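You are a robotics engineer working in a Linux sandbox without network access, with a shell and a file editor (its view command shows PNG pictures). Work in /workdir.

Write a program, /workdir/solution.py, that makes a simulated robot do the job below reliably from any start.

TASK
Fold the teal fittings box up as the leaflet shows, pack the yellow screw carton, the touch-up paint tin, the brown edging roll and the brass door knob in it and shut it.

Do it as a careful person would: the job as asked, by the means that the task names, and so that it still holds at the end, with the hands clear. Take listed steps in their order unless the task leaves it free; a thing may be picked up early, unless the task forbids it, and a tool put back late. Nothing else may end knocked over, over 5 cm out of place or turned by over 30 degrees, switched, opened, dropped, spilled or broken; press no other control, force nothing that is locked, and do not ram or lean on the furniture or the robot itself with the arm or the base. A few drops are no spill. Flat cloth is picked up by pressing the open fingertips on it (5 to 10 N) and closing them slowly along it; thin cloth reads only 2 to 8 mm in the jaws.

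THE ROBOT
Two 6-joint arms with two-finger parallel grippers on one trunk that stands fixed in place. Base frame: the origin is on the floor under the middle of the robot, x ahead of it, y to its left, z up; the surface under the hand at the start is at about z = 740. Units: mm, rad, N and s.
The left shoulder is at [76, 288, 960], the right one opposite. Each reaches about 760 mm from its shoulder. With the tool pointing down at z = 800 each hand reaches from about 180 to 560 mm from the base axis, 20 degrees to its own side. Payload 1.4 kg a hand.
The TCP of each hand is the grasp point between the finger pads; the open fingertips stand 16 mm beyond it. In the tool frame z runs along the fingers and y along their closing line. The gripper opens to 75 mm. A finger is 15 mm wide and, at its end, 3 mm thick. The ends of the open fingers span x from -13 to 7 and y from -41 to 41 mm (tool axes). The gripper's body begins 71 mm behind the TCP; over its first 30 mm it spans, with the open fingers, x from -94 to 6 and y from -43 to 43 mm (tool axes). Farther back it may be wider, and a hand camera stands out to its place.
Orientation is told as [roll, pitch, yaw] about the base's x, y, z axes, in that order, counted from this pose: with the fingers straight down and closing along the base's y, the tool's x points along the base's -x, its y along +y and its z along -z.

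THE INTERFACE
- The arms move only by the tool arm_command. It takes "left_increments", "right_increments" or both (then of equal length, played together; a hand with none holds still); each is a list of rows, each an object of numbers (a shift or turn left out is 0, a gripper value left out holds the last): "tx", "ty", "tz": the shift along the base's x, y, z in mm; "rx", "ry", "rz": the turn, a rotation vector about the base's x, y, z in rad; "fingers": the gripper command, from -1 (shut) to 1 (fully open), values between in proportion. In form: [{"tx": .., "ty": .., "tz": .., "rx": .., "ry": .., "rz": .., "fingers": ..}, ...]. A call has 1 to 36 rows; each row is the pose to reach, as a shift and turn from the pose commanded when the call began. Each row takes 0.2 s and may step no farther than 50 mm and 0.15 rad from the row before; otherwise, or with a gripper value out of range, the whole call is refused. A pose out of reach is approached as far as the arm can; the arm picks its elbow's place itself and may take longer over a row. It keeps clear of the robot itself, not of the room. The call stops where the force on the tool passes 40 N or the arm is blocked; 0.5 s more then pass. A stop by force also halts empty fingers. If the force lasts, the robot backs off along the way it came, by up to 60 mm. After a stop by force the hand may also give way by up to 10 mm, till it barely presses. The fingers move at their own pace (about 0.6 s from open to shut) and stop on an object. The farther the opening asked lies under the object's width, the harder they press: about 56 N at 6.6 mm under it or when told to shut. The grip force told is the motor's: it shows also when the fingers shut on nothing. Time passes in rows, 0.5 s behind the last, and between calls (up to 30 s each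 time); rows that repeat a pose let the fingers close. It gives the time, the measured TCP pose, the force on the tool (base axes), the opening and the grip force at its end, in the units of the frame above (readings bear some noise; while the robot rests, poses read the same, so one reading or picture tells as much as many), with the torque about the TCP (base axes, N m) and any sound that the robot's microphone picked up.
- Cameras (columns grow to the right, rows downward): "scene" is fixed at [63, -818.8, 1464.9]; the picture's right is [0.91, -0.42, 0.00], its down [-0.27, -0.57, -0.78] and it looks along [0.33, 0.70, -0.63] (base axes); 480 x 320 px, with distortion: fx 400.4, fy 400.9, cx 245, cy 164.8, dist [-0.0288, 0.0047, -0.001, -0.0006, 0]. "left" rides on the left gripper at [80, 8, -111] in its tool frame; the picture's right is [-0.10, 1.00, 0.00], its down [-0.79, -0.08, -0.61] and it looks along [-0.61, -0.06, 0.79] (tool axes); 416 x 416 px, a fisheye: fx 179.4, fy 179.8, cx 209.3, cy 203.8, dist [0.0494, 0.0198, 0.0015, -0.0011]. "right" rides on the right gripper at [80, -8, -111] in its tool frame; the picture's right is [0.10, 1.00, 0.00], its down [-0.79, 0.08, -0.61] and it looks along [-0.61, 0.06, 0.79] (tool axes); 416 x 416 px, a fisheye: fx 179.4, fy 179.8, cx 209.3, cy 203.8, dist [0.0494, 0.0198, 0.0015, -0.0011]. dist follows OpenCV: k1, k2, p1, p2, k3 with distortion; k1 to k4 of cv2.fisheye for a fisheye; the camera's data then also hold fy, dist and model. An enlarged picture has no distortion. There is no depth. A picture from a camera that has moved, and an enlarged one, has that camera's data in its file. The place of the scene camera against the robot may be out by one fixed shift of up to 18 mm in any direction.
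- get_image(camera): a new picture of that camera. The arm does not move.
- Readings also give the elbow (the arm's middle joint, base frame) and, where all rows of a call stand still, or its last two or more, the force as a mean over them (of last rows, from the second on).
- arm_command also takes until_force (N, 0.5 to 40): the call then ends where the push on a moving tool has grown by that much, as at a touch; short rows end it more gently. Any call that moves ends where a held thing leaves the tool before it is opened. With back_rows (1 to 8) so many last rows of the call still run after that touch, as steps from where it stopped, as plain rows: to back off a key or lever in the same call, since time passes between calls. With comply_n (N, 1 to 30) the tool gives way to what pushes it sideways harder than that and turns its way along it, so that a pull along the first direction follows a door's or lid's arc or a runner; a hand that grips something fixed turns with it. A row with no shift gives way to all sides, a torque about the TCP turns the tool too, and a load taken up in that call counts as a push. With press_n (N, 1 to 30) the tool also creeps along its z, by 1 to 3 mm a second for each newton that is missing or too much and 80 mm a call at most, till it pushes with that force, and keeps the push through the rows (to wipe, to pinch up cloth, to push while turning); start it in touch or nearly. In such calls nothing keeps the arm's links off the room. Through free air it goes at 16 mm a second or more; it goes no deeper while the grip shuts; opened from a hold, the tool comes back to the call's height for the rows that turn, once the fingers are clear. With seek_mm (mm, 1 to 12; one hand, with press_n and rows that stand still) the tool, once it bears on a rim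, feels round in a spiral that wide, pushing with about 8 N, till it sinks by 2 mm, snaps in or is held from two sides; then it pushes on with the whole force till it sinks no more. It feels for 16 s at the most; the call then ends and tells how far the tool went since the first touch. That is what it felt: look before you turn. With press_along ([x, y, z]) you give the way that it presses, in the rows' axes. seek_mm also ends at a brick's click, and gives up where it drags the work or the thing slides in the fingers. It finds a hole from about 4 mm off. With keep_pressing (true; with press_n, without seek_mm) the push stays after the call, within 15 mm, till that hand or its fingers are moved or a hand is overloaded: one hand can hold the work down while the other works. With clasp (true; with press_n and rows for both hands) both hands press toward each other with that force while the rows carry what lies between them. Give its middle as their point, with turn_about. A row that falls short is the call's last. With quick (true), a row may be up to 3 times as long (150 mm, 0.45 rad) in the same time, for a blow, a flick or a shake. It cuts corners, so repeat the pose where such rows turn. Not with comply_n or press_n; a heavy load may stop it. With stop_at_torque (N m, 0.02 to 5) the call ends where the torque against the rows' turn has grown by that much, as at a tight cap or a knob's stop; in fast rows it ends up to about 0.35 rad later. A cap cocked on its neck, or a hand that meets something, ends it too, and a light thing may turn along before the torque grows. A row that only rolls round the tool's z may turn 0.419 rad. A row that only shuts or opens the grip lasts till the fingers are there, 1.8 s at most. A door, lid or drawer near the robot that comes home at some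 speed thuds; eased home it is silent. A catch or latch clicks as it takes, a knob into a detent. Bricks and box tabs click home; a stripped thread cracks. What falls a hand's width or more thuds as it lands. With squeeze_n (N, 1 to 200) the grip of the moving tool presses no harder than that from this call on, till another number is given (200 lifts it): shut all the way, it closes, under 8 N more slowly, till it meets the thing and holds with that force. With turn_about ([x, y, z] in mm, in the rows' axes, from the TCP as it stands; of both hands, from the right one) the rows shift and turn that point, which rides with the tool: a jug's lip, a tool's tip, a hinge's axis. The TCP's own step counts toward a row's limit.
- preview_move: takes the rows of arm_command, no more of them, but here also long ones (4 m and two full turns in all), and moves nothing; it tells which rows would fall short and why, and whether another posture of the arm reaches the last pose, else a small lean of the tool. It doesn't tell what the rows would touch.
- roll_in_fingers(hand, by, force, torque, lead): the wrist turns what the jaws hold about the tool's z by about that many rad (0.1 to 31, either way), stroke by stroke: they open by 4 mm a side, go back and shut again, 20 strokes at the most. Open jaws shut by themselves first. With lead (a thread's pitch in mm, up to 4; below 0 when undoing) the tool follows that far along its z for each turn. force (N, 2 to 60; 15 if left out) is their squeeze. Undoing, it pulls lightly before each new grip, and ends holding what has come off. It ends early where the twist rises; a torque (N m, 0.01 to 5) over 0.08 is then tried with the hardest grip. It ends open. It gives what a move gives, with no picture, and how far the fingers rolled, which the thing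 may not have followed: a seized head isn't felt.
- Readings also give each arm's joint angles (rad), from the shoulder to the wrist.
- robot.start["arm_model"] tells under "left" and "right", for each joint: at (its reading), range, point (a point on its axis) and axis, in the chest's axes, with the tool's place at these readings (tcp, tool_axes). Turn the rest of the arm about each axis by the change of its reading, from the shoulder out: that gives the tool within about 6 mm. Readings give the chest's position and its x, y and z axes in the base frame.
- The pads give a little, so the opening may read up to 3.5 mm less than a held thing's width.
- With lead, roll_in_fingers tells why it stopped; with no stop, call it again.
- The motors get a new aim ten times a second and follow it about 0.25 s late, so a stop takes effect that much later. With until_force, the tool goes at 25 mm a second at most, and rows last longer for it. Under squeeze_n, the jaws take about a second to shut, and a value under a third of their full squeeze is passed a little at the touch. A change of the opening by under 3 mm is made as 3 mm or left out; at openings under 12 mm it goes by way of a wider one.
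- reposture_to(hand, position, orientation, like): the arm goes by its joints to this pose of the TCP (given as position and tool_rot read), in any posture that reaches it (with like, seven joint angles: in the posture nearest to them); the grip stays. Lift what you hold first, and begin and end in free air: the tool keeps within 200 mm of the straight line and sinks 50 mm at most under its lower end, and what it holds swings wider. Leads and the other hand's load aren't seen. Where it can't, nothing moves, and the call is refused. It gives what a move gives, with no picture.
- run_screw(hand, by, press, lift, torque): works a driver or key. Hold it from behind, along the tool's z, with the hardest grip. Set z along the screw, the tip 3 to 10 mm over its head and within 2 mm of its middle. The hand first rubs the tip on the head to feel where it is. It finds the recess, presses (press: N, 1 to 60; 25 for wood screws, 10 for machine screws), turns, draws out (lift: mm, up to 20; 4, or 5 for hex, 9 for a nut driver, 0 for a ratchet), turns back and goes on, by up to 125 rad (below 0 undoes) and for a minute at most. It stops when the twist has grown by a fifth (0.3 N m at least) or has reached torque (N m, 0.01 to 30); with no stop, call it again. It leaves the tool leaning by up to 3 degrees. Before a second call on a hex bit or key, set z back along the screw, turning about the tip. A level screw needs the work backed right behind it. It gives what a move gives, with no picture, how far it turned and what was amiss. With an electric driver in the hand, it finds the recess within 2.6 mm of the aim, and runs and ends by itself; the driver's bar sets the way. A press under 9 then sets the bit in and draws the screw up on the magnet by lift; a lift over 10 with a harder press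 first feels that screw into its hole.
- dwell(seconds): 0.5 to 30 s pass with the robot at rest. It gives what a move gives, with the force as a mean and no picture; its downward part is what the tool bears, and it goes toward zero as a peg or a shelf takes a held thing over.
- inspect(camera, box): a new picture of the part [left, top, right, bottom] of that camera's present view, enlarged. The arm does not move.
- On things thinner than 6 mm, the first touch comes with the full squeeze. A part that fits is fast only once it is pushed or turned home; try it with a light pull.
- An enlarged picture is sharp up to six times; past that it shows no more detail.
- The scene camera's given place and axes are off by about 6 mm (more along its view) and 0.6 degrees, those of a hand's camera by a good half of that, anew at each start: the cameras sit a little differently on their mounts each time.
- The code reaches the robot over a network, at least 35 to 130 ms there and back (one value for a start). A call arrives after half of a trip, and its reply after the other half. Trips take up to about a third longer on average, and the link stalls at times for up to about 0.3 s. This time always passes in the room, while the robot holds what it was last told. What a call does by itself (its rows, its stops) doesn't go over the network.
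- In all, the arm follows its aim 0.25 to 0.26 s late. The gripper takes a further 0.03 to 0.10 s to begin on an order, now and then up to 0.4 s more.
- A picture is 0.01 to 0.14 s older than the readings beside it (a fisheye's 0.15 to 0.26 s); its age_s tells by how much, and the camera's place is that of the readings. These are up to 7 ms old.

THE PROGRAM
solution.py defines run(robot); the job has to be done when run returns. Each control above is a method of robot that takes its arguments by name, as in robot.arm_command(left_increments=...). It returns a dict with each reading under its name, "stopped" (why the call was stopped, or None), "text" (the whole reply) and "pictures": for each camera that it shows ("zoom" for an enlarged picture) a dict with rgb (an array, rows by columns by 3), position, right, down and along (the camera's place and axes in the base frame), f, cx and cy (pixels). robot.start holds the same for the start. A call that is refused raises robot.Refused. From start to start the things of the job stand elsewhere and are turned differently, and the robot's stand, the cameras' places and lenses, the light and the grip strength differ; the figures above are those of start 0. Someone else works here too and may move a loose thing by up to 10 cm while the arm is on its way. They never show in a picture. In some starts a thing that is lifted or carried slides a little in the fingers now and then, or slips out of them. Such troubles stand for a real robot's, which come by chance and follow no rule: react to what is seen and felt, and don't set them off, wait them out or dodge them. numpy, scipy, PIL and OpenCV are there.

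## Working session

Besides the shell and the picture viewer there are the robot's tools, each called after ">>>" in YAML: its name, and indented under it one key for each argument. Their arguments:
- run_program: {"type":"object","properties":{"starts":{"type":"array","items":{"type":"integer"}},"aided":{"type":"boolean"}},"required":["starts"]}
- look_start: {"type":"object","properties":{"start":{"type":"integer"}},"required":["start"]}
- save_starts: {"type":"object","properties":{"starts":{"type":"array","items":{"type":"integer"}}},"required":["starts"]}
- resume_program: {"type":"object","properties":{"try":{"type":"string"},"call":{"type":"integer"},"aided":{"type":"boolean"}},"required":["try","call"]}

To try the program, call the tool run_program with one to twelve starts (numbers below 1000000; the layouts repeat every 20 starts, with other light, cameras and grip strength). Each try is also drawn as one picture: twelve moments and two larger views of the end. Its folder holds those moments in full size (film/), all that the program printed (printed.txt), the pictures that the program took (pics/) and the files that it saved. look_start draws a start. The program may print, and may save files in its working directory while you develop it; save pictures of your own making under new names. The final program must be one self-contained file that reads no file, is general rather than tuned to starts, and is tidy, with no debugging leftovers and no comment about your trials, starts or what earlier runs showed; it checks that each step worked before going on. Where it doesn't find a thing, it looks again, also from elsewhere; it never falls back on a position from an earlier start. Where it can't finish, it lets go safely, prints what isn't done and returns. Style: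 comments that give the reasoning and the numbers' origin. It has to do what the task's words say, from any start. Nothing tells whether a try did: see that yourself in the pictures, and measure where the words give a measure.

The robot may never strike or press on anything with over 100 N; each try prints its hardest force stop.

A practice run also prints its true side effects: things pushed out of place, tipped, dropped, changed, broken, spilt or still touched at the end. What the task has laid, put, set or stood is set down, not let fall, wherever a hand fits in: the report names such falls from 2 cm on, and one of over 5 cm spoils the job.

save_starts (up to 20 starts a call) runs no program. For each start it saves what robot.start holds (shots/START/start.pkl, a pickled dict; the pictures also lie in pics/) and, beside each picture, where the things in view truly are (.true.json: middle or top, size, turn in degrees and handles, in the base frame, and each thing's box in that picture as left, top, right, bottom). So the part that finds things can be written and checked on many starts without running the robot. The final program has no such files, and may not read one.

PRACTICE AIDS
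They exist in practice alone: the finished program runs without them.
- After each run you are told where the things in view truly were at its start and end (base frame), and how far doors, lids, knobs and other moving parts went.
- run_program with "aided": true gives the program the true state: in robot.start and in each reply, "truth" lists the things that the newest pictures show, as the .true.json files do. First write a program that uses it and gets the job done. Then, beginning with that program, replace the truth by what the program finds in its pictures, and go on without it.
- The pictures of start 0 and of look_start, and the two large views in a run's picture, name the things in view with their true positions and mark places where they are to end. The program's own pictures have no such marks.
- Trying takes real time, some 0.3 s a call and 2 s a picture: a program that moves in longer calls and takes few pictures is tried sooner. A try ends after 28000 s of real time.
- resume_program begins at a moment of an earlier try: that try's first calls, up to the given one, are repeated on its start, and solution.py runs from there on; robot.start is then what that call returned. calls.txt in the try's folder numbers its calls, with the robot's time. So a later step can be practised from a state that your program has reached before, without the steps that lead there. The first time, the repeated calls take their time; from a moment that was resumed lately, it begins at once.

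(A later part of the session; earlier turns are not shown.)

View /workdir/dev/m_scene.png

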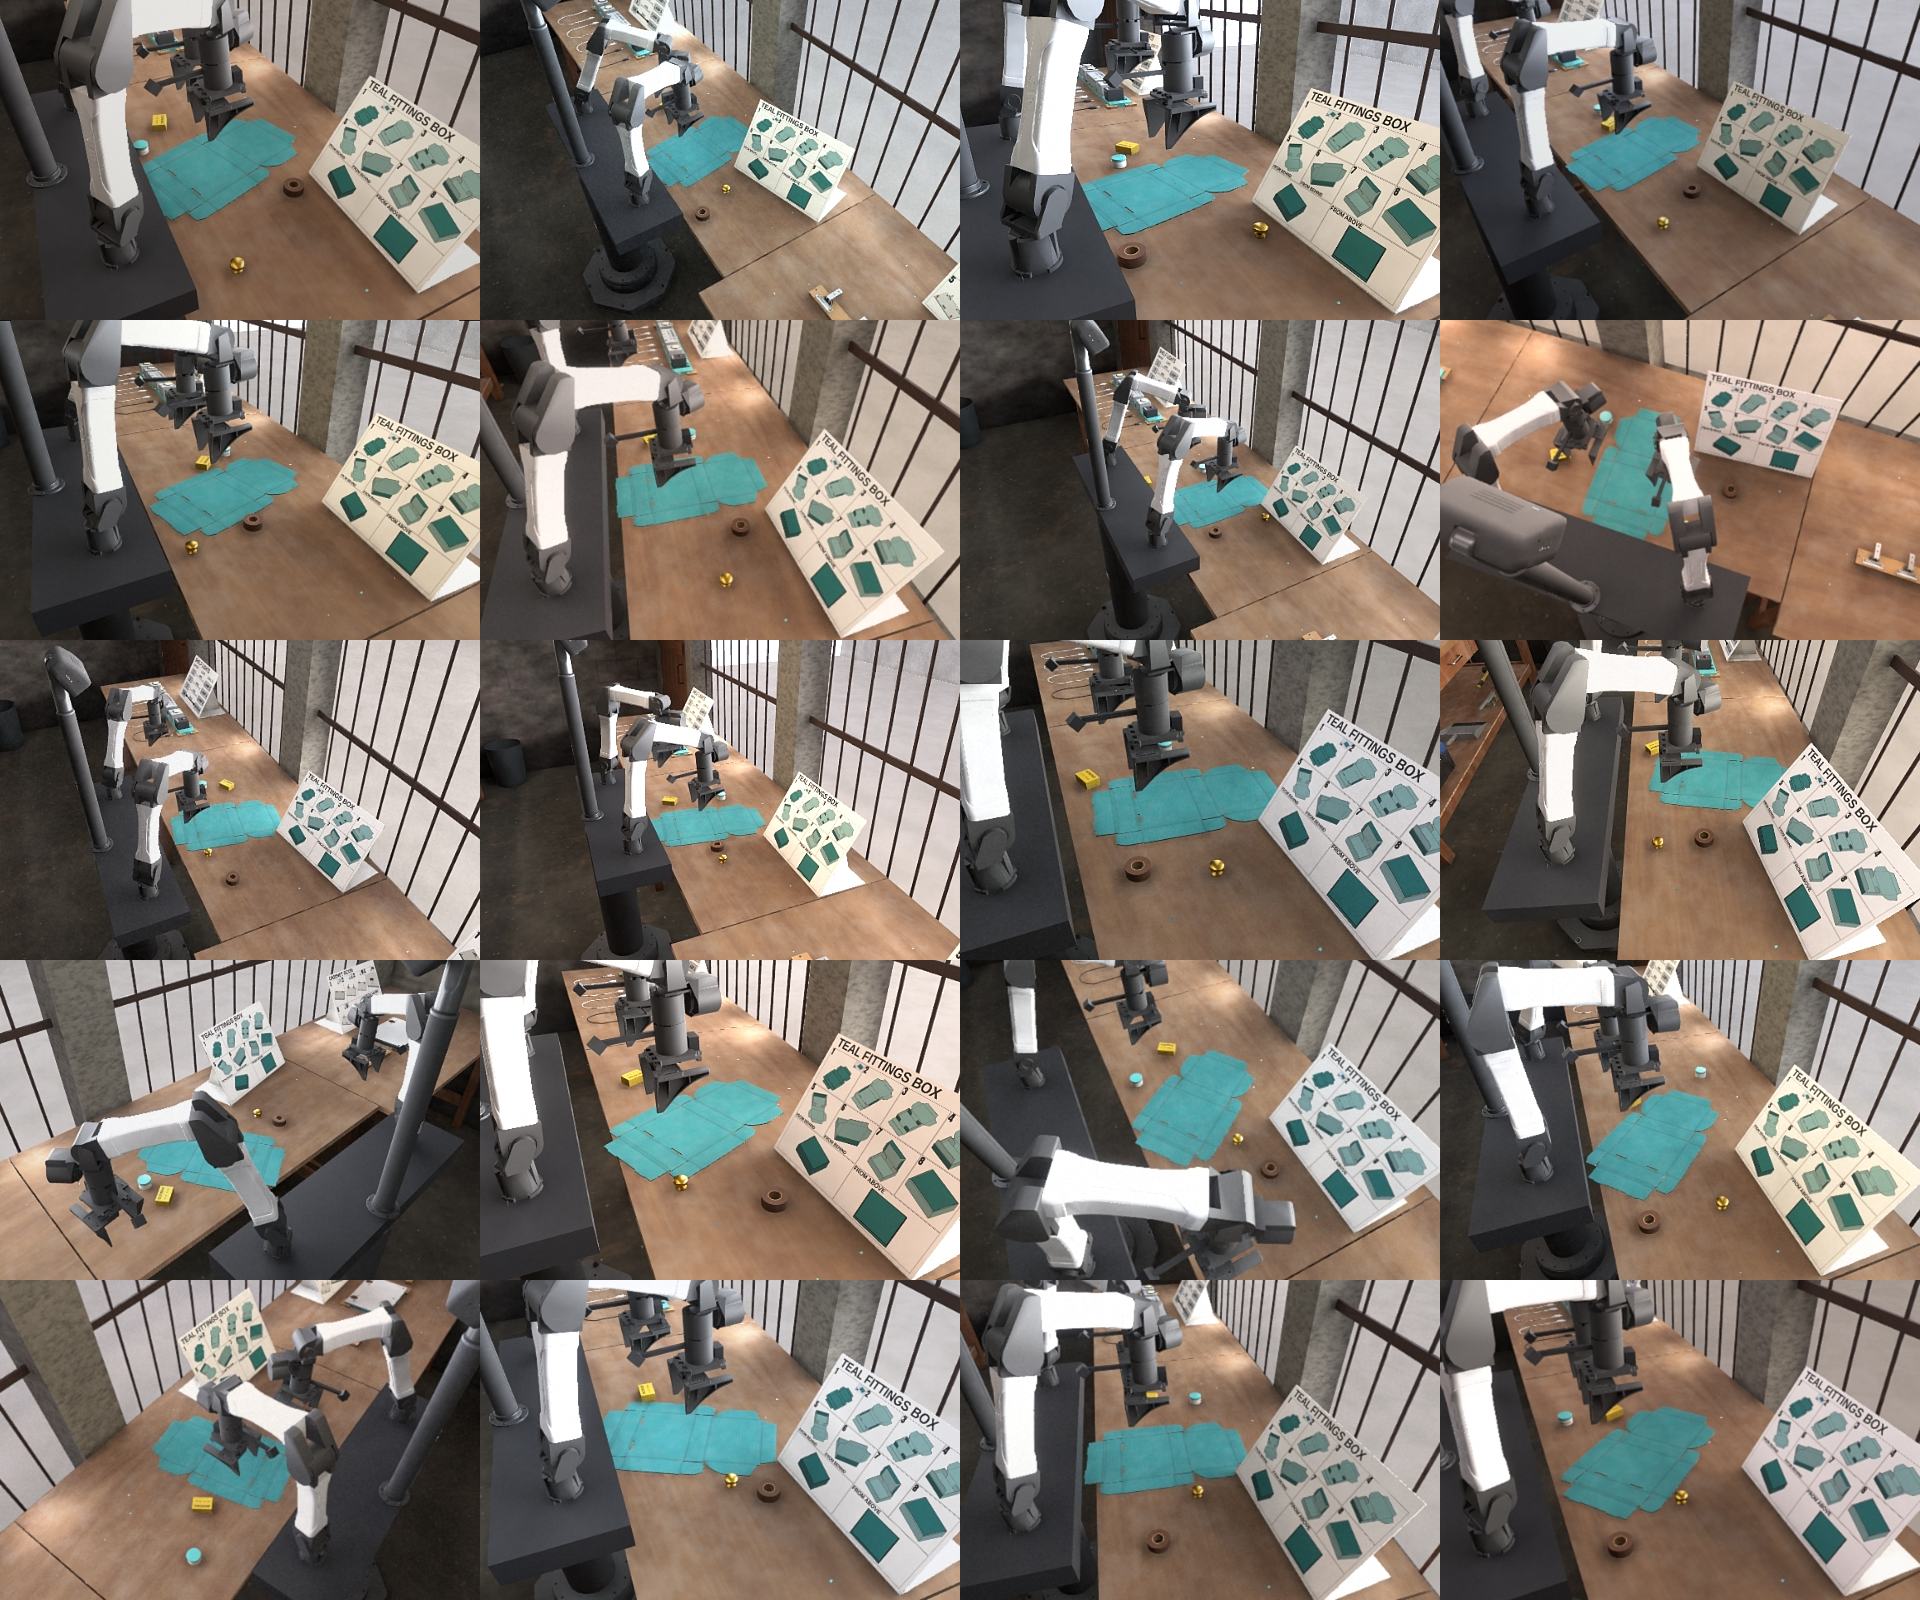

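View /workdir/dev/m_left.png

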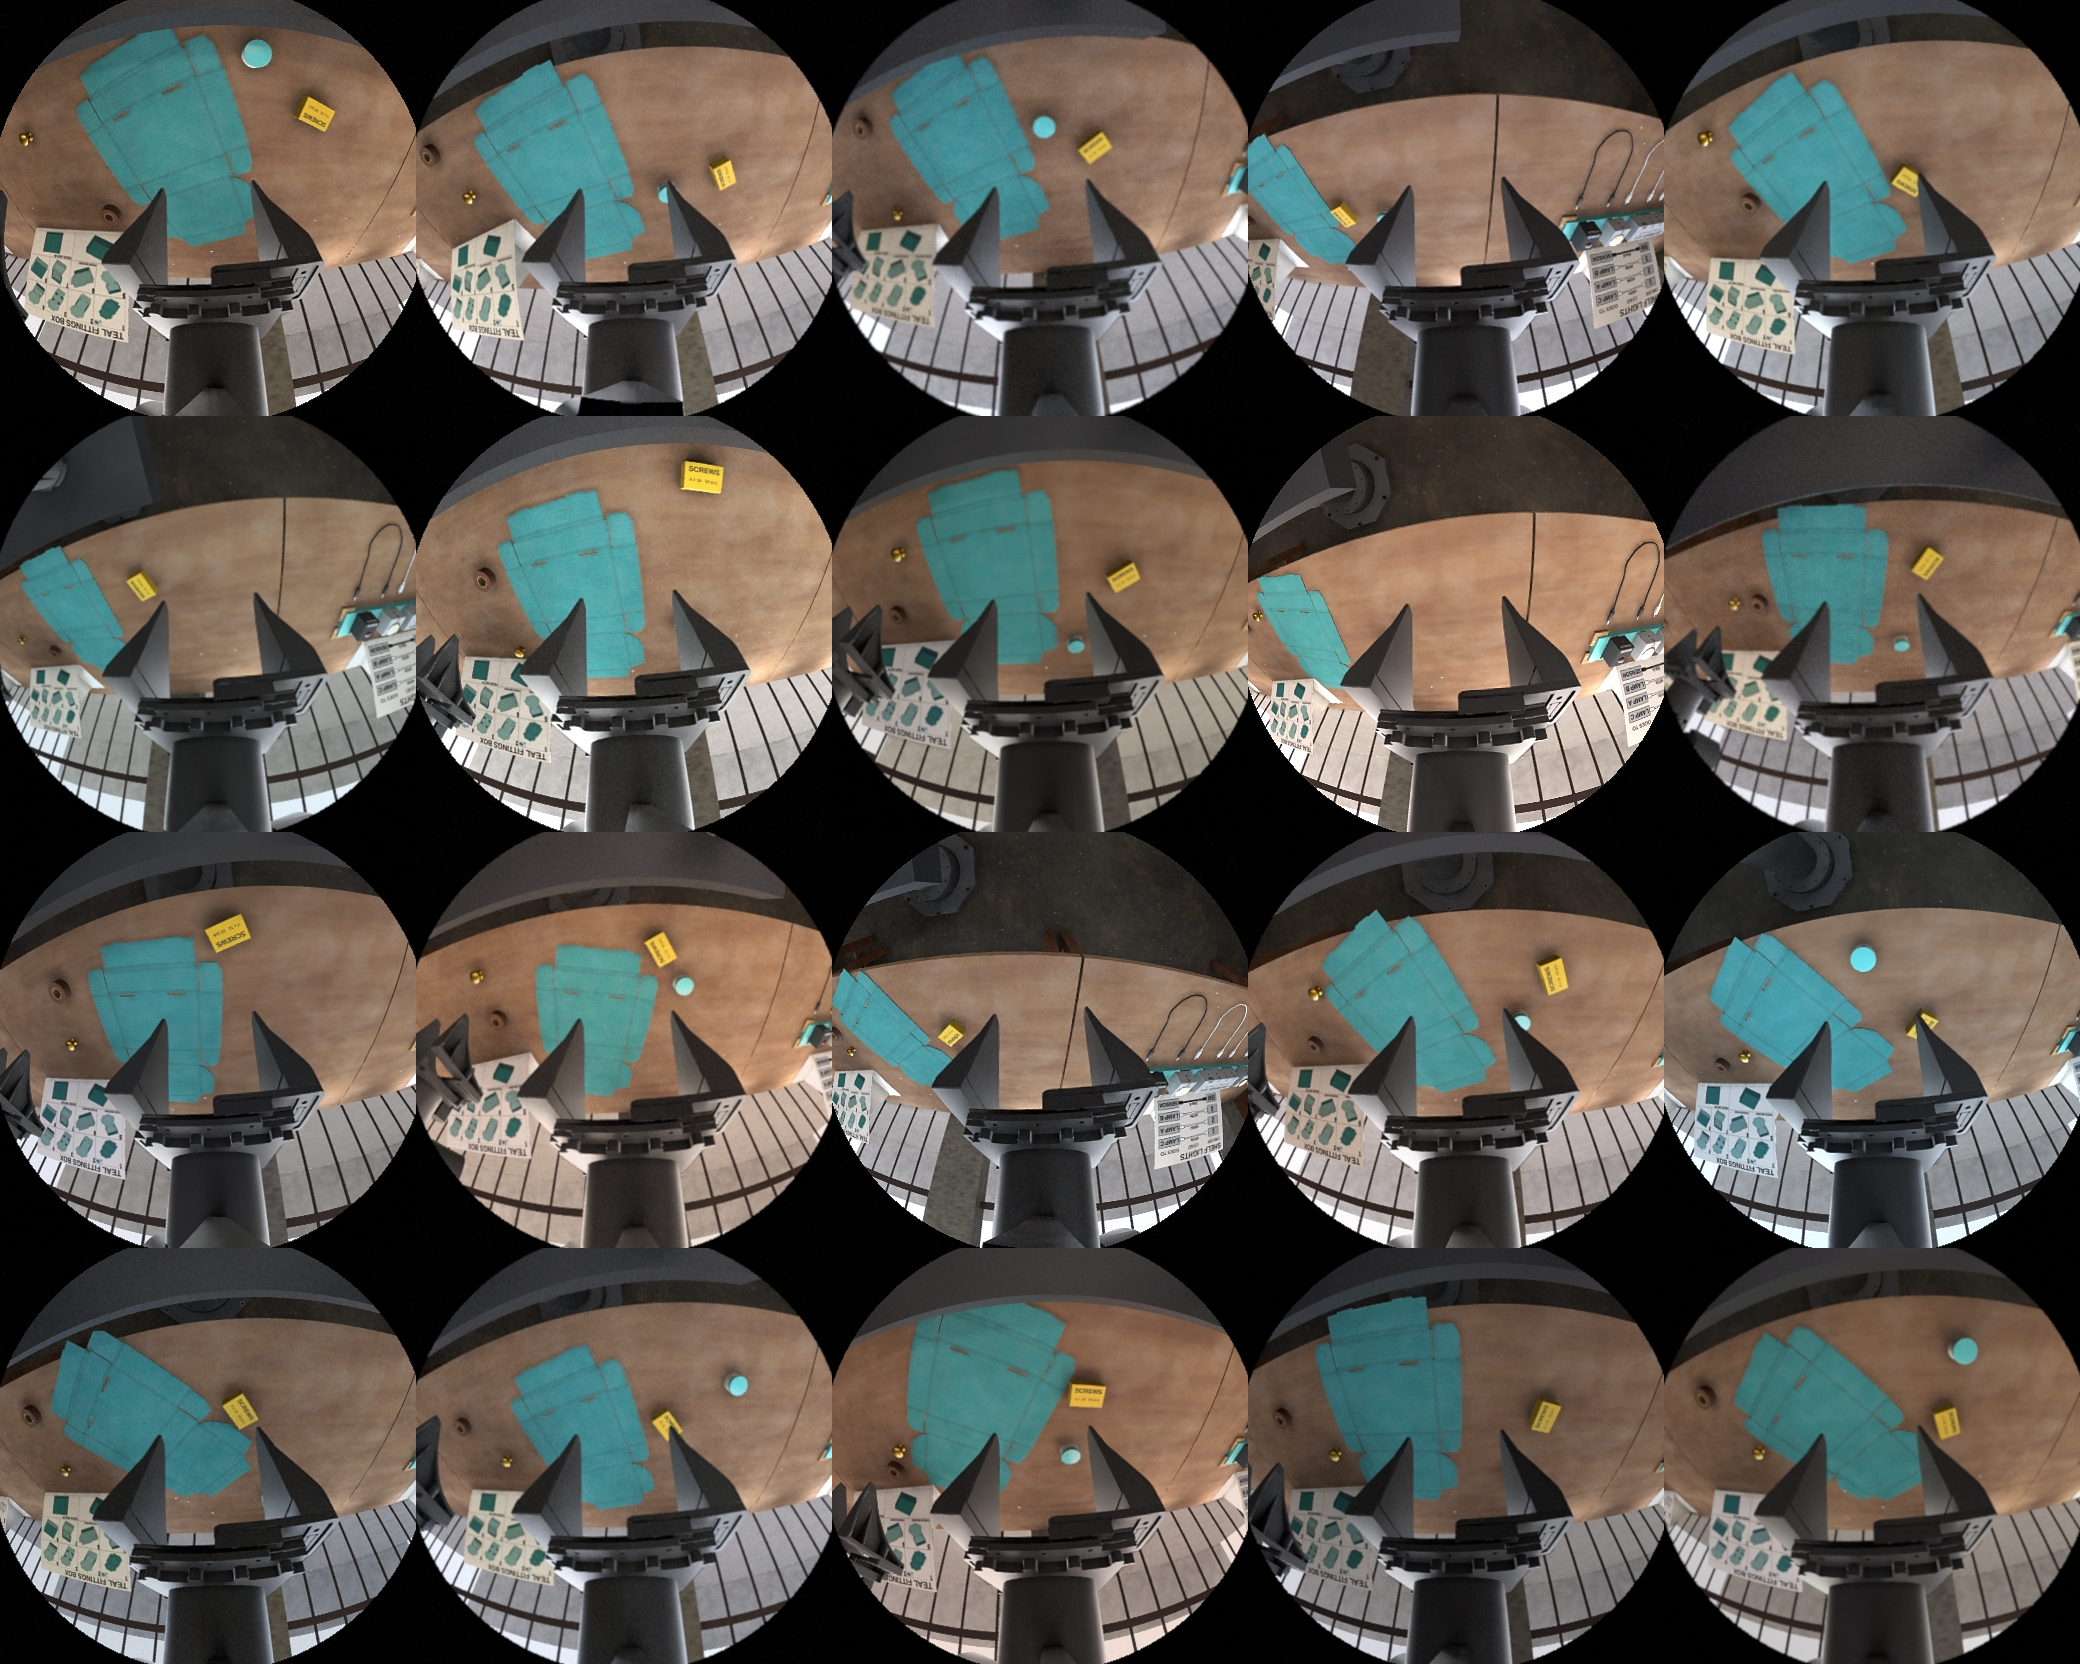

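```bash
cd /workdir; cat > solution.py <<'E'
import numpy as np, pickle
def run(robot):
    print(robot.start.keys())
    for t in robot.start['truth'] if isinstance(robot.start['truth'],list) else [robot.start['truth']]:
        print(t)
    print([m for m in dir(robot) if not m.startswith('_')])
    r=robot.inspect(camera='scene',box=[285,80,480,320])
    print(r['text'])
    print({k:(v if k!='rgb' else v.shape) for k,v in r['pictures']['zoom'].items()})
    r=robot.inspect(camera='scene',box=[320,90,420,170])
    r=robot.inspect(camera='scene',box=[390,110,480,200])
    r=robot.inspect(camera='scene',box=[300,130,400,230])
    r=robot.inspect(camera='scene',box=[380,160,480,260])
    r=robot.inspect(camera='left',box=[50,40,220,250])
    print({k:(v if k!='rgb' else v.shape) for k,v in r['pictures']['zoom'].items()})
    r=robot.arm_command(left_increments=[{'tz':10}])
    print(r['text']); print(r.keys(), r['pictures'].keys())
    print(r.get('truth'))
E
```

```text
(no output)
```

>>> run_program:
  starts: [2]
  aided: true

```text
start 2: the program ran to its end; ended at 1 s after 7 calls; force stops 0; side effects: none; picture: runs/003_start2/film.png
truly, at the start (base frame, mm): teal fittings box middle [326.0, 55.0, 741.0], turned -76.0 degrees; yellow screw carton middle [374.0, 353.0, 752.0], turned 126.0 degrees; teal fittings box inside top [328.0, 55.0, 743.0], turned -76.0 degrees; touch-up paint tin middle [319.0, 249.0, 755.0], turned 159.0 degrees; brown edging roll middle [223.0, -197.0, 751.0], turned -22.0 degrees; brass door knob middle [489.0, -233.0, 753.0], turned -134.0 degrees; teal fittings box right side middle [356.0, -62.0, 741.0], turned to 0.0 degrees (shut 90.0, open 0.0); teal fittings box right front ear middle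 [257.0, -87.0, 741.0], turned to -0.0 degrees (shut 90.0, open 0.0); teal fittings box right back ear middle [453.0, -37.0, 741.0], turned to 0.0 degrees (shut 90.0, open 0.0); teal fittings box front wall middle [228.0, 30.0, 741.0], turned to -0.0 degrees (shut 90.0, open 0.0); teal fittings box left side middle [296.0, 172.0, 741.0], turned to 0.0 degrees (shut 90.0, open 0.0); teal fittings box left back ear middle [393.0, 196.0, 741.0], turned to 0.0 degrees (shut 90.0, open 0.0); teal fittings box wall top middle [202.0, 23.0, 741.0], turned to -0.0 degrees (shut 90.0, open 0.0); teal fittings box inner wall middle [176.0, 16.0, 741.0], turned to 0.0 degrees (shut 90.0, open 0.0); teal fittings box back wall middle [424.0, 79.0, 741.0], turned to -0.0 degrees (shut 90.0, open 0.0); teal fittings box left front ear middle [197.0, 146.0, 741.0], turned to -0.0 degrees (shut 90.0, open 0.0)
truly, at the end (base frame, mm): teal fittings box middle [326.0, 55.0, 741.0], turned -76.0 degrees; yellow screw carton middle [374.0, 353.0, 752.0], turned 126.0 degrees; teal fittings box inside top [328.0, 55.0, 743.0], turned -76.0 degrees; touch-up paint tin middle [319.0, 249.0, 755.0], turned 159.0 degrees; brown edging roll middle [223.0, -197.0, 751.0], turned -22.0 degrees; brass door knob middle [489.0, -233.0, 753.0], turned -134.0 degrees; teal fittings box right side middle [356.0, -62.0, 741.0], turned to 0.0 degrees (shut 90.0, open 0.0); teal fittings box right front ear middle [257.0, -87.0, 741.0], turned to -0.0 degrees (shut 90.0, open 0.0); teal fittings box right back ear middle [453.0, -37.0, 741.0], turned to 0.0 degrees (shut 90.0, open 0.0); teal fittings box front wall middle [228.0, 30.0, 741.0], turned to -0.0 degrees (shut 90.0, open 0.0); teal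 fittings box wall top middle [202.0, 23.0, 741.0], turned to -0.0 degrees (shut 90.0, open 0.0); teal fittings box left side middle [296.0, 172.0, 741.0], turned to 0.0 degrees (shut 90.0, open 0.0); teal fittings box left back ear middle [393.0, 196.0, 741.0], turned to 0.0 degrees (shut 90.0, open 0.0); teal fittings box inner wall middle [176.0, 16.0, 741.0], turned to 0.0 degrees (shut 90.0, open 0.0); teal fittings box back wall middle [424.0, 79.0, 741.0], turned to -0.0 degrees (shut 90.0, open 0.0); teal fittings box left front ear middle [197.0, 146.0, 741.0], turned to -0.0 degrees (shut 90.0, open 0.0)
truly, parts that move: teal fittings box right side turns from 90 (shut) to 0 (open) degrees: 0 at the start, 0 to 0 on the way, 0 at the end; teal fittings box right front ear turns from 90 (shut) to 0 (open) degrees: -0 at the start, -0 to -0 on the way, -0 at the end; teal fittings box right back ear turns from 90 (shut) to 0 (open) degrees: 0 at the start, 0 to 0 on the way, 0 at the end; teal fittings box front wall turns from 90 (shut) to 0 (open) degrees: -0 at the start, -0 to -0 on the way, -0 at the end; teal fittings box left side turns from 90 (shut) to 0 (open) degrees: 0 at the start, 0 to 0 on the way, 0 at the end; teal fittings box left back ear turns from 90 (shut) to 0 (open) degrees: 0 at the start, 0 to 0 on the way, 0 at the end; teal fittings box wall top turns from 90 (shut) to 0 (open) degrees: -0 at the start, -0 to -0 on the way, -0 at the end; teal fittings box inner wall turns from 90 (shut) to 0 (open) degrees: 0 at the start, 0 to 0 on the way, 0 at the end
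[319.0, 249.0, 755.0], 'size': [42.0, 42.0, 30.0], 'yaw': 159.0, 'tilt': 0, 'foot_top_z': [740.0, 770.0]}, {'name': 'brown edging roll', 'centre': [223.0, -197.0, 751.0], 'size': [54.0, 54.0, 22.0], 'yaw': -22.0, 'tilt': 0, 'foot_top_z': [740.0, 762.0]}, {'name': 'brass door knob', 'centre': [489.0, -233.0, 753.0], 'size': [32.0, 32.0, 26.0], 'yaw': -134.0, 'tilt': 0, 'foot_top_z': [740.0, 766.0]}, {'name': 'teal fittings box right side', 'centre': [356.0, -62.0, 741.0], 'moves': 'turns', 'axis': [-0.97, -0.25, 0.0], 'pivot': [350.0, -39.0, 741.0], 'now': 0.0, 'shut_open': [90.0, 0.0]}, {'name': 'teal fittings box right front ear', 'centre': [257.0, -87.0, 741.0], 'handles': [[233.0, -89.0, 741.0]], 'moves': 'turns', 'axis': [-0.25, 0.97, 0.0], 'pivot': [285.0, -81.0, 741.0], 'now': -0.0, 'shut_open': [90.0, 0.0]}, {'name': 'teal fittings box right back ear', 'centre': [453.0, -37.0, 741.0], 'handles': [[472.0, -28.0, 741.0]], 'moves': 'turns', 'axis': [0.25, -0.97, 0.0], 'pivot': [427.0, -45.0, 741.0], 'now': 0.0, 'shut_open': [90.0, 0.0]}, {'name': 'teal fittings box front wall', 'centre': [228.0, 30.0, 741.0], 'moves': 'turns', 'axis': [-0.25, 0.97, 0.0], 'pivot': [252.0, 36.0, 741.0], 'now': -0.0, 'shut_open': [90.0, 0.0]}, {'name': 'teal fittings box wall top', 'centre': [202.0, 23.0, 741.0], 'moves': 'turns', 'axis': [-0.25, 0.97, 0.0], 'pivot': [205.0, 24.0, 741.0], 'now': -0.0, 'shut_open': [90.0, 0.0]}, {'name': 'teal fittings box left side', 'centre': [296.0, 172.0, 741.0], 'moves': 'turns', 'axis': [0.97, 0.25, 0.0], 'pivot': [302.0, 148.0, 741.0], 'now': 0.0, 'shut_open': [90.0, 0.0]}, {'name': 'teal fittings box left back ear', 'centre': [393.0, 196.0, 741.0], 'handles': [[416.0, 192.0, 741.0]], 'moves': 'turns', 'axis': [0.25, -0.97, 0.0], 'pivot': [367.0,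 190.0, 741.0], 'now': 0.0, 'shut_open': [90.0, 0.0]}, {'name': 'teal fittings box inner wall', 'centre': [176.0, 16.0, 741.0], 'handles': [[161.0, 12.0, 741.0]], 'moves': 'turns', 'axis': [-0.25, 0.97, 0.0], 'pivot': [199.0, 22.0, 741.0], 'now': 0.0, 'shut_open': [90.0, 0.0]}, {'name': 'teal fittings box back wall', 'centre': [424.0, 79.0, 741.0], 'moves': 'turns', 'axis': [0.25, -0.97, 0.0], 'pivot': [400.0, 74.0, 741.0], 'now': -0.0, 'shut_open': [90.0, 0.0]}, {'name': 'teal fittings box left front ear', 'centre': [197.0, 146.0, 741.0], 'handles': [[177.0, 131.0, 741.0]], 'moves': 'turns', 'axis': [-0.25, 0.97, 0.0], 'pivot': [225.0, 154.0, 741.0], 'now': -0.0, 'shut_open': [90.0, 0.0]}]
```

```bash
cd /workdir; ls -R runs/003_start2; cut -c1-1200 runs/003_start2/printed.txt | grep -v "^{'name'" | head -60; cat runs/003_start2/calls.txt
```

```text
runs/003_start2:
calls.txt
film
film.png
pics
printed.txt
solution.py

runs/003_start2/film:
00_0s.png
01_0s.png
02_0s.png
03_0s.png
04_0s.png
05_0s.png
06_1s.png
07_1s.png
08_1s.png
09_1s.png
10_1s.png
11_1s.png

runs/003_start2/pics:
000_left.json
000_left.png
000_right.json
000_right.png
000_scene.json
000_scene.png
001_zoom.json
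001_zoom.png
002_zoom.json
002_zoom.png
003_zoom.json
003_zoom.png
004_zoom.json
004_zoom.png
005_zoom.json
005_zoom.png
006_zoom.json
006_zoom.png
dict_keys(['stopped', 'text', 't', 'left_position', 'left_tool_rot', 'left_contact_force', 'left_moment', 'left_gripper_width', 'left_gripper_force', 'left_joint angles', 'left_elbow', 'right_position', 'right_tool_rot', 'right_contact_force', 'right_moment', 'right_gripper_width', 'right_gripper_force', 'right_joint angles', 'right_elbow', 'chest position', 'chest axes', 'truth', 'pictures', 'arm_model'])
['Refused', 'start']
1.32 times; it has an f, cx and cy of its own
{'position': array([  51.4, -834.9, 1231.7]), 'right': array([ 0.8999, -0.4362,  0.    ]), 'down': array([-0.1762, -0.3636, -0.9147]), 'along': array([ 0.399 ,  0.8231, -0.4041]), 'f': 535.3, 'cx': 150.5, 'cy': 112.5, 'age_s': 0.103, 'rgb': (320, 480, 3)}
{'position': array([ 241.5,  240.8, 1115.9]), 'right': array([0.0942, 0.9955, 0.0074]), 'down': array([ 0.7762, -0.0781,  0.6256]), 'along': array([ 0.6234, -0.0532, -0.7801]), 'f': 167.7, 'cx': 359.4, 'cy': 359.4, 'age_s': 0.177, 'rgb': (416, 416, 3)}
t: 1.0
left_position: [322.3, 233.6, 1013.2]
left_tool_rot: [0.005, -0.017, 0.002]
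left_contact_force: [-2.1, 0.4, -3.1]
left_moment: [-0.01, -0.03, -0.02]
left_gripper_width: 74.9
left_gripper_force: 0.0
left_joint angles: [0.218, 0.15, 0.0, 1.529, 1.447, 1.58, 0.22]
left_elbow: [118.1, 286.9, 1221.1]
right_position: [317.4, -113.4, 952.2]
right_tool_rot: [-0.003, -0.021, 0.003]
right_contact_force: [-0.7, -0.6, 0.8]
right_moment: [-0.01, 0.02, -0.01]
right_gripper_width: 74.9
right_gripper_force: 0.0
right_joint angles: [0.56, 0.305, 0.0, 1.58, 1.243, 1.585, 0.557]
right_elbow: [144.1, -247.0, 1211.9]
left joints allow a turn about the tool's z of: [2.443, -1.92]
chest position: [-0.0, 0.1, 959.8]
chest axes: [[1.0, 0.0, 0.0], [0.0, 1.0, 0.0], [0.0, 0.0, 1.0]]
dict_keys(['stopped', 'text', 't', 'left_position', 'left_tool_rot', 'left_contact_force', 'left_moment', 'left_gripper_width', 'left_gripper_force', 'left_joint angles', 'left_elbow', 'right_position', 'right_tool_rot', 'right_contact_force', 'right_moment', 'right_gripper_width', 'right_gripper_force', 'right_joint angles', 'right_elbow', "left joints allow a turn about the tool's z of", 'chest position', 'chest axes', 'truth', 'pictures']) dict_keys([])
[{'name': 'teal fittings box', 'centre': [326.0, 55.0, 741.0], 'size': [193.0, 153.0, 3.0], 'yaw': -76.0, 'tilt': 0, 'foot_top_z': [740.0, 743.0]}, {'name': 'yellow screw carton', 'centre': [374.0, 353.0, 752.0], 'size': [62.0, 42.0, 24.0], 'yaw': 126.0, 'tilt': 0, 'foot_top_z': [740.0, 764.0]}, {'name': 'teal fittings box inside', 'top': [328.0, 55.0, 743.0], 'size': [166.0, 116.0], 'yaw': -76.0}, {'name': 'touch-up paint tin', 'centre': [319.0, 249.0, 755.0], 'size': [42.0, 42.0, 30.0], 'yaw': 159.0, 'tilt': 0, 'foot_top_z': [740.0, 770.0]}, {'name': 'brown edging roll', 'centre': [223.0, -197.0, 751.0], 'size': [54.0, 54.0, 22.0], 'yaw': -22.0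, 'tilt': 0, 'foot_top_z': [740.0, 762.0]}, {'name': 'brass door knob', 'centre': [489.0, -233.0, 753.0], 'size': [32.0, 32.0, 26.0], 'yaw': -134.0, 'tilt': 0, 'foot_top_z': [740.0, 766.0]}, {'name': 'teal fittings box right side', 'centre': [356.0, -62.0, 741.0], 'moves': 'turns', 'axis': [-0.97, -0.25, 0.0], 'pivot': [350.0, -39.0, 741.0], 'now': 0.0, 'shut_open': [90.0, 0.0]}, {'name': 'teal fittings box right front ear', 'centre': [257.0, -87.0, 741.0], 'handles': [[233.0, -89.0, 741.0]], 'moves': 'turns', 'axis': [-0.25, 0.97, 0.0], 'p
1 0.1 s inspect
2 0.1 s inspect
3 0.1 s inspect
4 0.2 s inspect
5 0.2 s inspect
6 0.3 s inspect
7 1.0 s arm_command
```

```bash
cd /workdir; python3 -c "
import cv2,numpy as np
ims=[cv2.imread(f'runs/003_start2/pics/00{i}_zoom.png') for i in range(1,6)]
ims=[cv2.resize(i,None,fx=2,fy=2,interpolation=cv2.INTER_CUBIC) for i in ims]
cv2.imwrite('dev/a.png',np.vstack([np.hstack(ims[1:3]),np.hstack(ims[3:5])]))
"
```

```text
(no output)
```

View /workdir/dev/a.png

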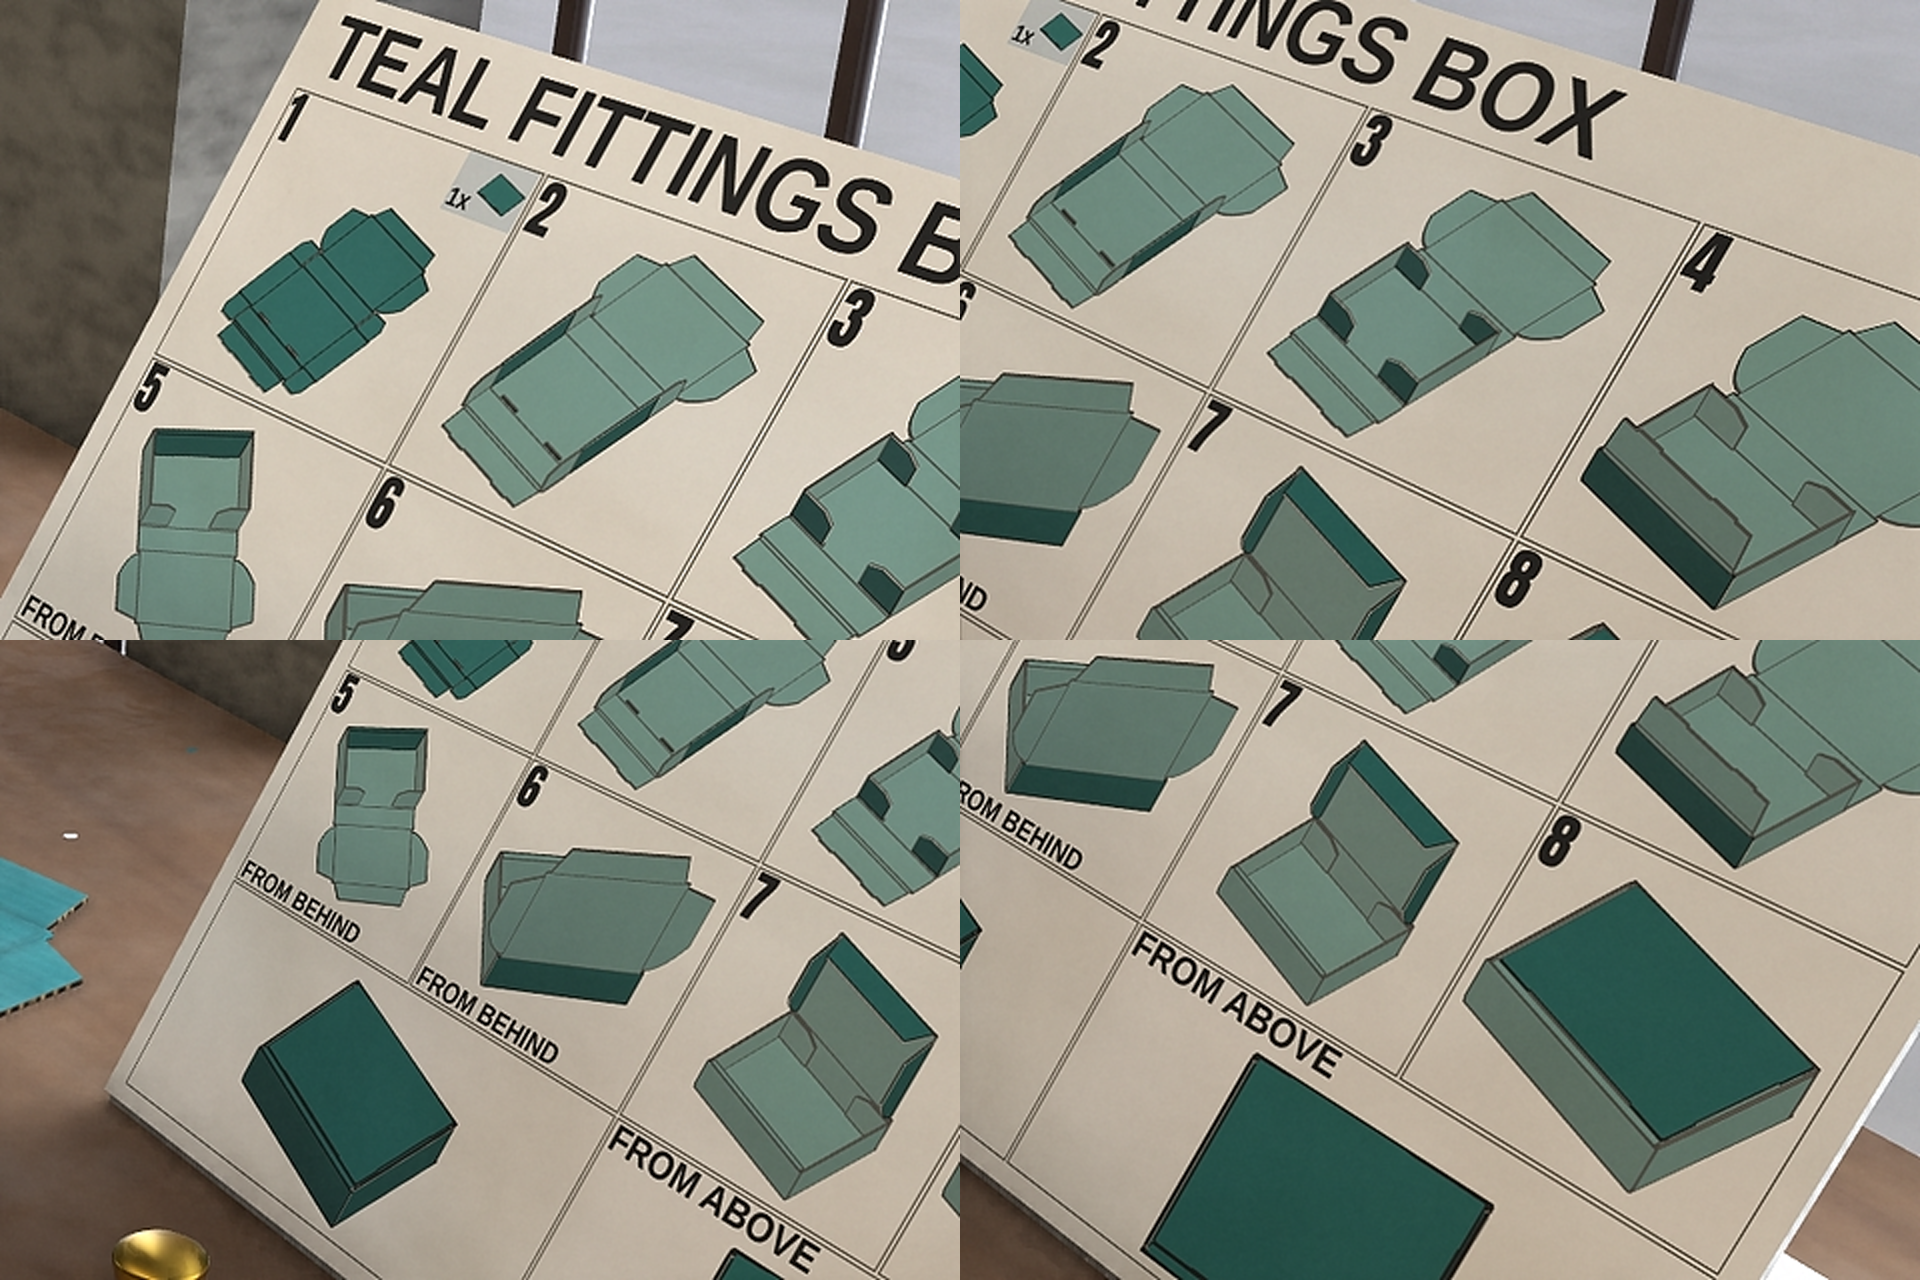

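View /workdir/runs/003_start2/film.png

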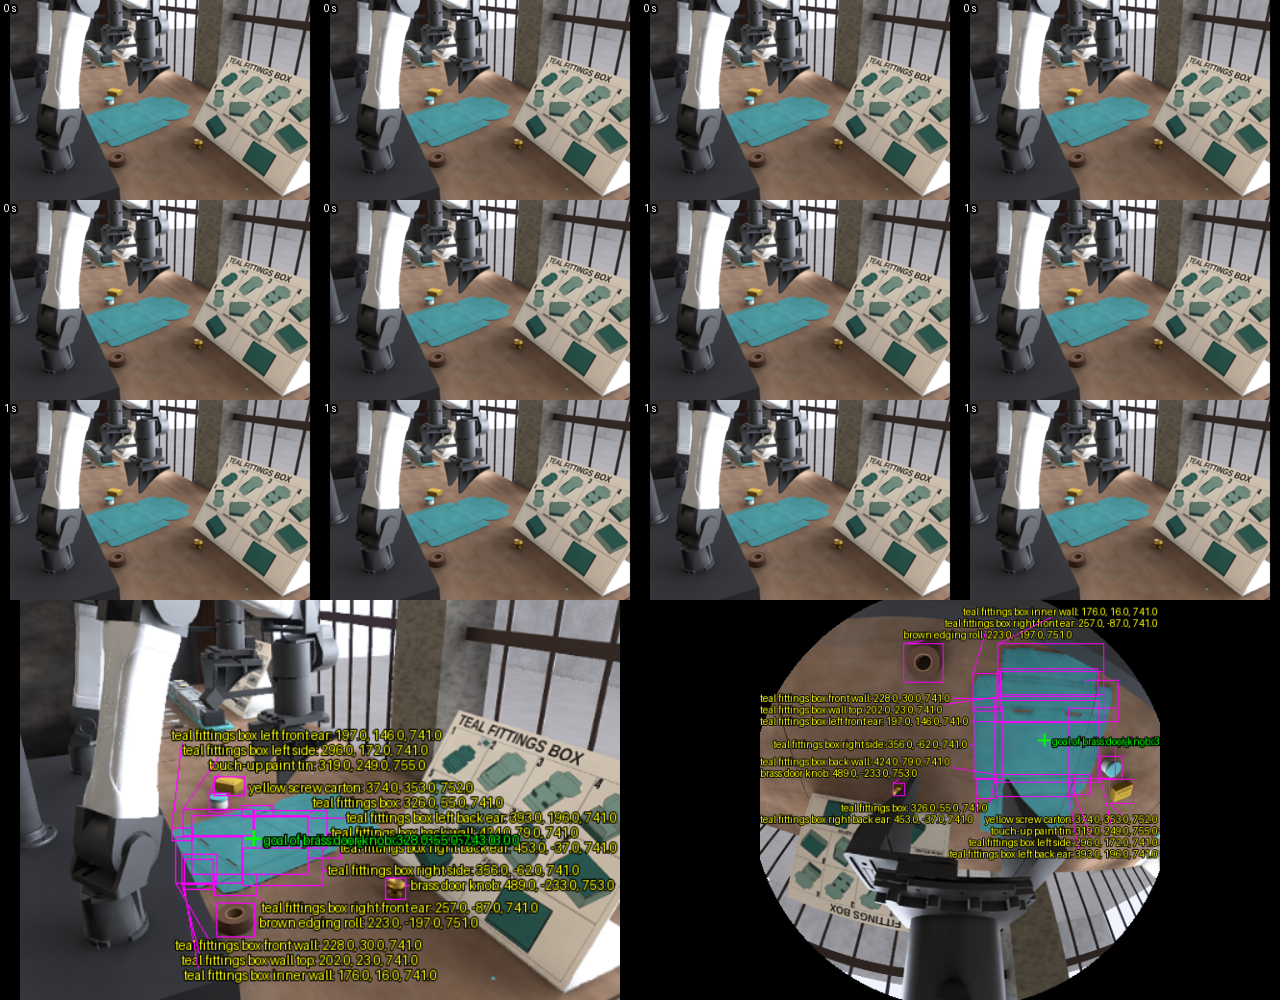

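```bash
cd /workdir; cat > dev/geo.py <<'E'
import json,pickle,numpy as np,cv2,collections
P=collections.defaultdict(list);C=collections.defaultdict(list);H=collections.defaultdict(list);A=collections.defaultdict(list)
for s in range(20):
    th={}
    for c in ['scene','left','right']:
        for t in json.load(open(f'shots/{s}/pics/000_{c}.true.json'))['things']:
            th[t['name']]=t
    b=th['teal fittings box']
    c=np.array(b['centre'][:2])
    # refine yaw from pivots
    f=np.array(th['teal fittings box front wall']['centre'][:2]);k=np.array(th['teal fittings box back wall']['centre'][:2])
    a=np.radians(b['yaw']+90)
    a2=np.arctan2(*(k-f)[::-1])
    a=(a+a2)/2
    R=np.array([[np.cos(a),np.sin(a)],[-np.sin(a),np.cos(a)]])
    for n,t in th.items():
        if 'pivot' in t:
            P[n].append(R@(np.array(t['pivot'][:2])-c));C[n].append(R@(np.array(t['centre'][:2])-c));A[n].append(R@np.array(t['axis'][:2]))
            if 'handles' in t: H[n].append(R@(np.array(t['handles'][0][:2])-c))
            SO=t['shut_open']
            if SO!=[90,0]: print(n,SO)
    if s==0: print(set(th))
    print(s, [ (n[:12], np.round(R@(np.array(t['centre'][:2])-c)).astype(int).tolist()) for n,t in th.items() if not n.startswith('teal')])
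np.set_printoptions(precision=1,suppress=True)
for n in P: print(n[18:].ljust(18),len(P[n]),'pivot',np.mean(P[n],0),'centre',np.mean(C[n],0),'axis',np.mean(A[n],0),'h',np.mean(H[n],0) if H[n] else '')
E
python3 dev/geo.py
```

```text
{'teal fittings box right front ear', 'touch-up paint tin', 'yellow screw carton', 'teal fittings box front wall', 'teal fittings box right side', 'teal fittings box left front ear', 'teal fittings box left lid wing', 'teal fittings box', 'brass door knob', 'teal fittings box wall top', 'teal fittings box lid', 'teal fittings box left back ear', 'teal fittings box left side', 'teal fittings box back wall', 'teal fittings box inside', 'brown edging roll'}
0 [('yellow screw', [45, 277]), ('touch-up pai', [-75, 198]), ('brown edging', [117, -226]), ('brass door k', [-160, -305])]
1 [('yellow screw', [134, 339]), ('touch-up pai', [134, 209]), ('brown edging', [-171, -289]), ('brass door k', [-26, -260])]
2 [('yellow screw', [119, 277]), ('touch-up pai', [40, 190]), ('brown edging', [-161, -220]), ('brass door k', [88, -319])]
3 [('yellow screw', [87, 190]), ('touch-up pai', [119, 305]), ('brown edging', [27, -302]), ('brass door k', [-135, -345])]
4 [('yellow screw', [106, 185]), ('touch-up pai', [217, 200]), ('brown edging', [-12, -182]), ('brass door k', [-199, -152])]
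5 [('yellow screw', [-31, 269]), ('touch-up pai', [112, 264]), ('brown edging', [166, -226]), ('brass door k', [79, -385])]
6 [('yellow screw', [-180, 262]), ('touch-up pai', [117, 232]), ('brown edging', [-69, -210]), ('brass door k', [164, -230])]
7 [('yellow screw', [43, 283]), ('touch-up pai', [224, 180]), ('brown edging', [88, -321]), ('brass door k', [-75, -211])]
8 [('yellow screw', [126, 274]), ('touch-up pai', [6, 297]), ('brown edging', [12, -340]), ('brass door k', [-54, -179])]
9 [('yellow screw', [-76, 229]), ('touch-up pai', [172, 215]), ('brown edging', [65, -198]), ('brass door k', [66, -290])]
10 [('yellow screw', [-186, 150]), ('touch-up pai', [55, 274]), ('brown edging', [-98, -233]), ('brass door k', [60, -275])]
11 [('yellow screw', [-197, 127]), ('touch-up pai', [-130, 195]), ('brown edging', [24, -270]), ('brass door k', [-103, -307])]Traceback (most recent call last):
  File "/workdir/dev/geo.py", line 11, in <module>
    f=np.array(th['teal fittings box front wall']['centre'][:2]);k=np.array(th['teal fittings box back wall']['centre'][:2])
               ~~^^^^^^^^^^^^^^^^^^^^^^^^^^^^^^^^
KeyError: 'teal fittings box front wall'
```

```bash
cd /workdir; python3 - <<'E'
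s=open('dev/geo.py').read()
s=s.replace("""    f=np.array(th['teal fittings box front wall']['centre'][:2]);k=np.array(th['teal fittings box back wall']['centre'][:2])
    a=np.radians(b['yaw']+90)
    a2=np.arctan2(*(k-f)[::-1])
    a=(a+a2)/2
""","""    a=np.radians(b['yaw']+90)
    if 'teal fittings box front wall' in th and 'teal fittings box back wall' in th:
        f=np.array(th['teal fittings box front wall']['centre'][:2]);k=np.array(th['teal fittings box back wall']['centre'][:2])
        a=(a+np.arctan2(*(k-f)[::-1]))/2
""").replace("    if s==0: print(set(th))\n","").replace("    print(s, [","    if s>11: print(s, [")
open('dev/geo.py','w').write(s)
E
python3 dev/geo.py
```

```text
12 [('yellow screw', [140, 227]), ('touch-up pai', [223, 192]), ('brown edging', [-126, -240]), ('brass door k', [-39, -256])]
13 [('yellow screw', [78, 313]), ('touch-up pai', [143, 220]), ('brown edging', [-46, -327]), ('brass door k', [-144, -152])]
14 [('yellow screw', [224, 220]), ('touch-up pai', [35, 228]), ('brown edging', [-73, -314]), ('brass door k', [-24, -187])]
15 [('yellow screw', [166, 172]), ('touch-up pai', [443, 24]), ('brown edging', [-233, -139]), ('brass door k', [-105, -279])]
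16 [('yellow screw', [33, 201]), ('touch-up pai', [-27, 366]), ('brown edging', [-139, -346]), ('brass door k', [13, -264])]
17 [('yellow screw', [-88, 181]), ('touch-up pai', [43, 222]), ('brown edging', [292, -186]), ('brass door k', [202, -164])]
18 [('yellow screw', [26, 309]), ('touch-up pai', [197, 273]), ('brown edging', [13, -322]), ('brass door k', [128, -185])]
19 [('yellow screw', [185, 198]), ('touch-up pai', [86, 297]), ('brown edging', [-250, -126]), ('brass door k', [-67, -175])]
left side          19 pivot [ 0.1 96.3] centre [  0.1 120.6] axis [1. 0.] h 
left back ear      14 pivot [ 73.2 121.3] centre [100.2 120.5] axis [ 0. -1.] h [121.  110.8]
back wall          19 pivot [76.7 -0.1] centre [100.8  -0.2] axis [ 0. -1.] h 
left front ear     18 pivot [-73.2 121.2] centre [-102.3  120.5] axis [-0.  1.] h [-125.1  110.7]
right front ear    18 pivot [ -73.2 -121.4] centre [-102.3 -120.6] axis [-0.  1.] h [-125.2 -116.2]
front wall         19 pivot [-76.5  -0.1] centre [-100.7   -0.1] axis [-0.  1.] h 
right side         16 pivot [ -0.  -96.7] centre [   0.1 -120.9] axis [-1.  0.] h 
wall top           19 pivot [-124.6   -0. ] centre [-128.1    0. ] axis [-0.  1.] h 
left lid wing      7 pivot [196.5  91.5] centre [199.6 110. ] axis [ 1. -0.] h [210.5 123.2]
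lid                6 pivot [124.6  -0.2] centre [196.4  -0.2] axis [-0. -1.] h 
inner wall         18 pivot [-131.2   -0.1] centre [-155.   -0.] axis [-0.  1.] h [-170.6   -0.2]
right back ear     12 pivot [  73.3 -121.5] centre [ 100.3 -120.4] axis [ 0. -1.] h [ 120.9 -116.2]
right lid wing     6 pivot [196.6 -92. ] centre [ 199.4 -110.7] axis [-1.  0.] h [ 210.6 -124.3]
lid flap           1 pivot [268.   -0.9] centre [288.   -0.9] axis [ 0. -1.] h [300.2  -1.3]
```

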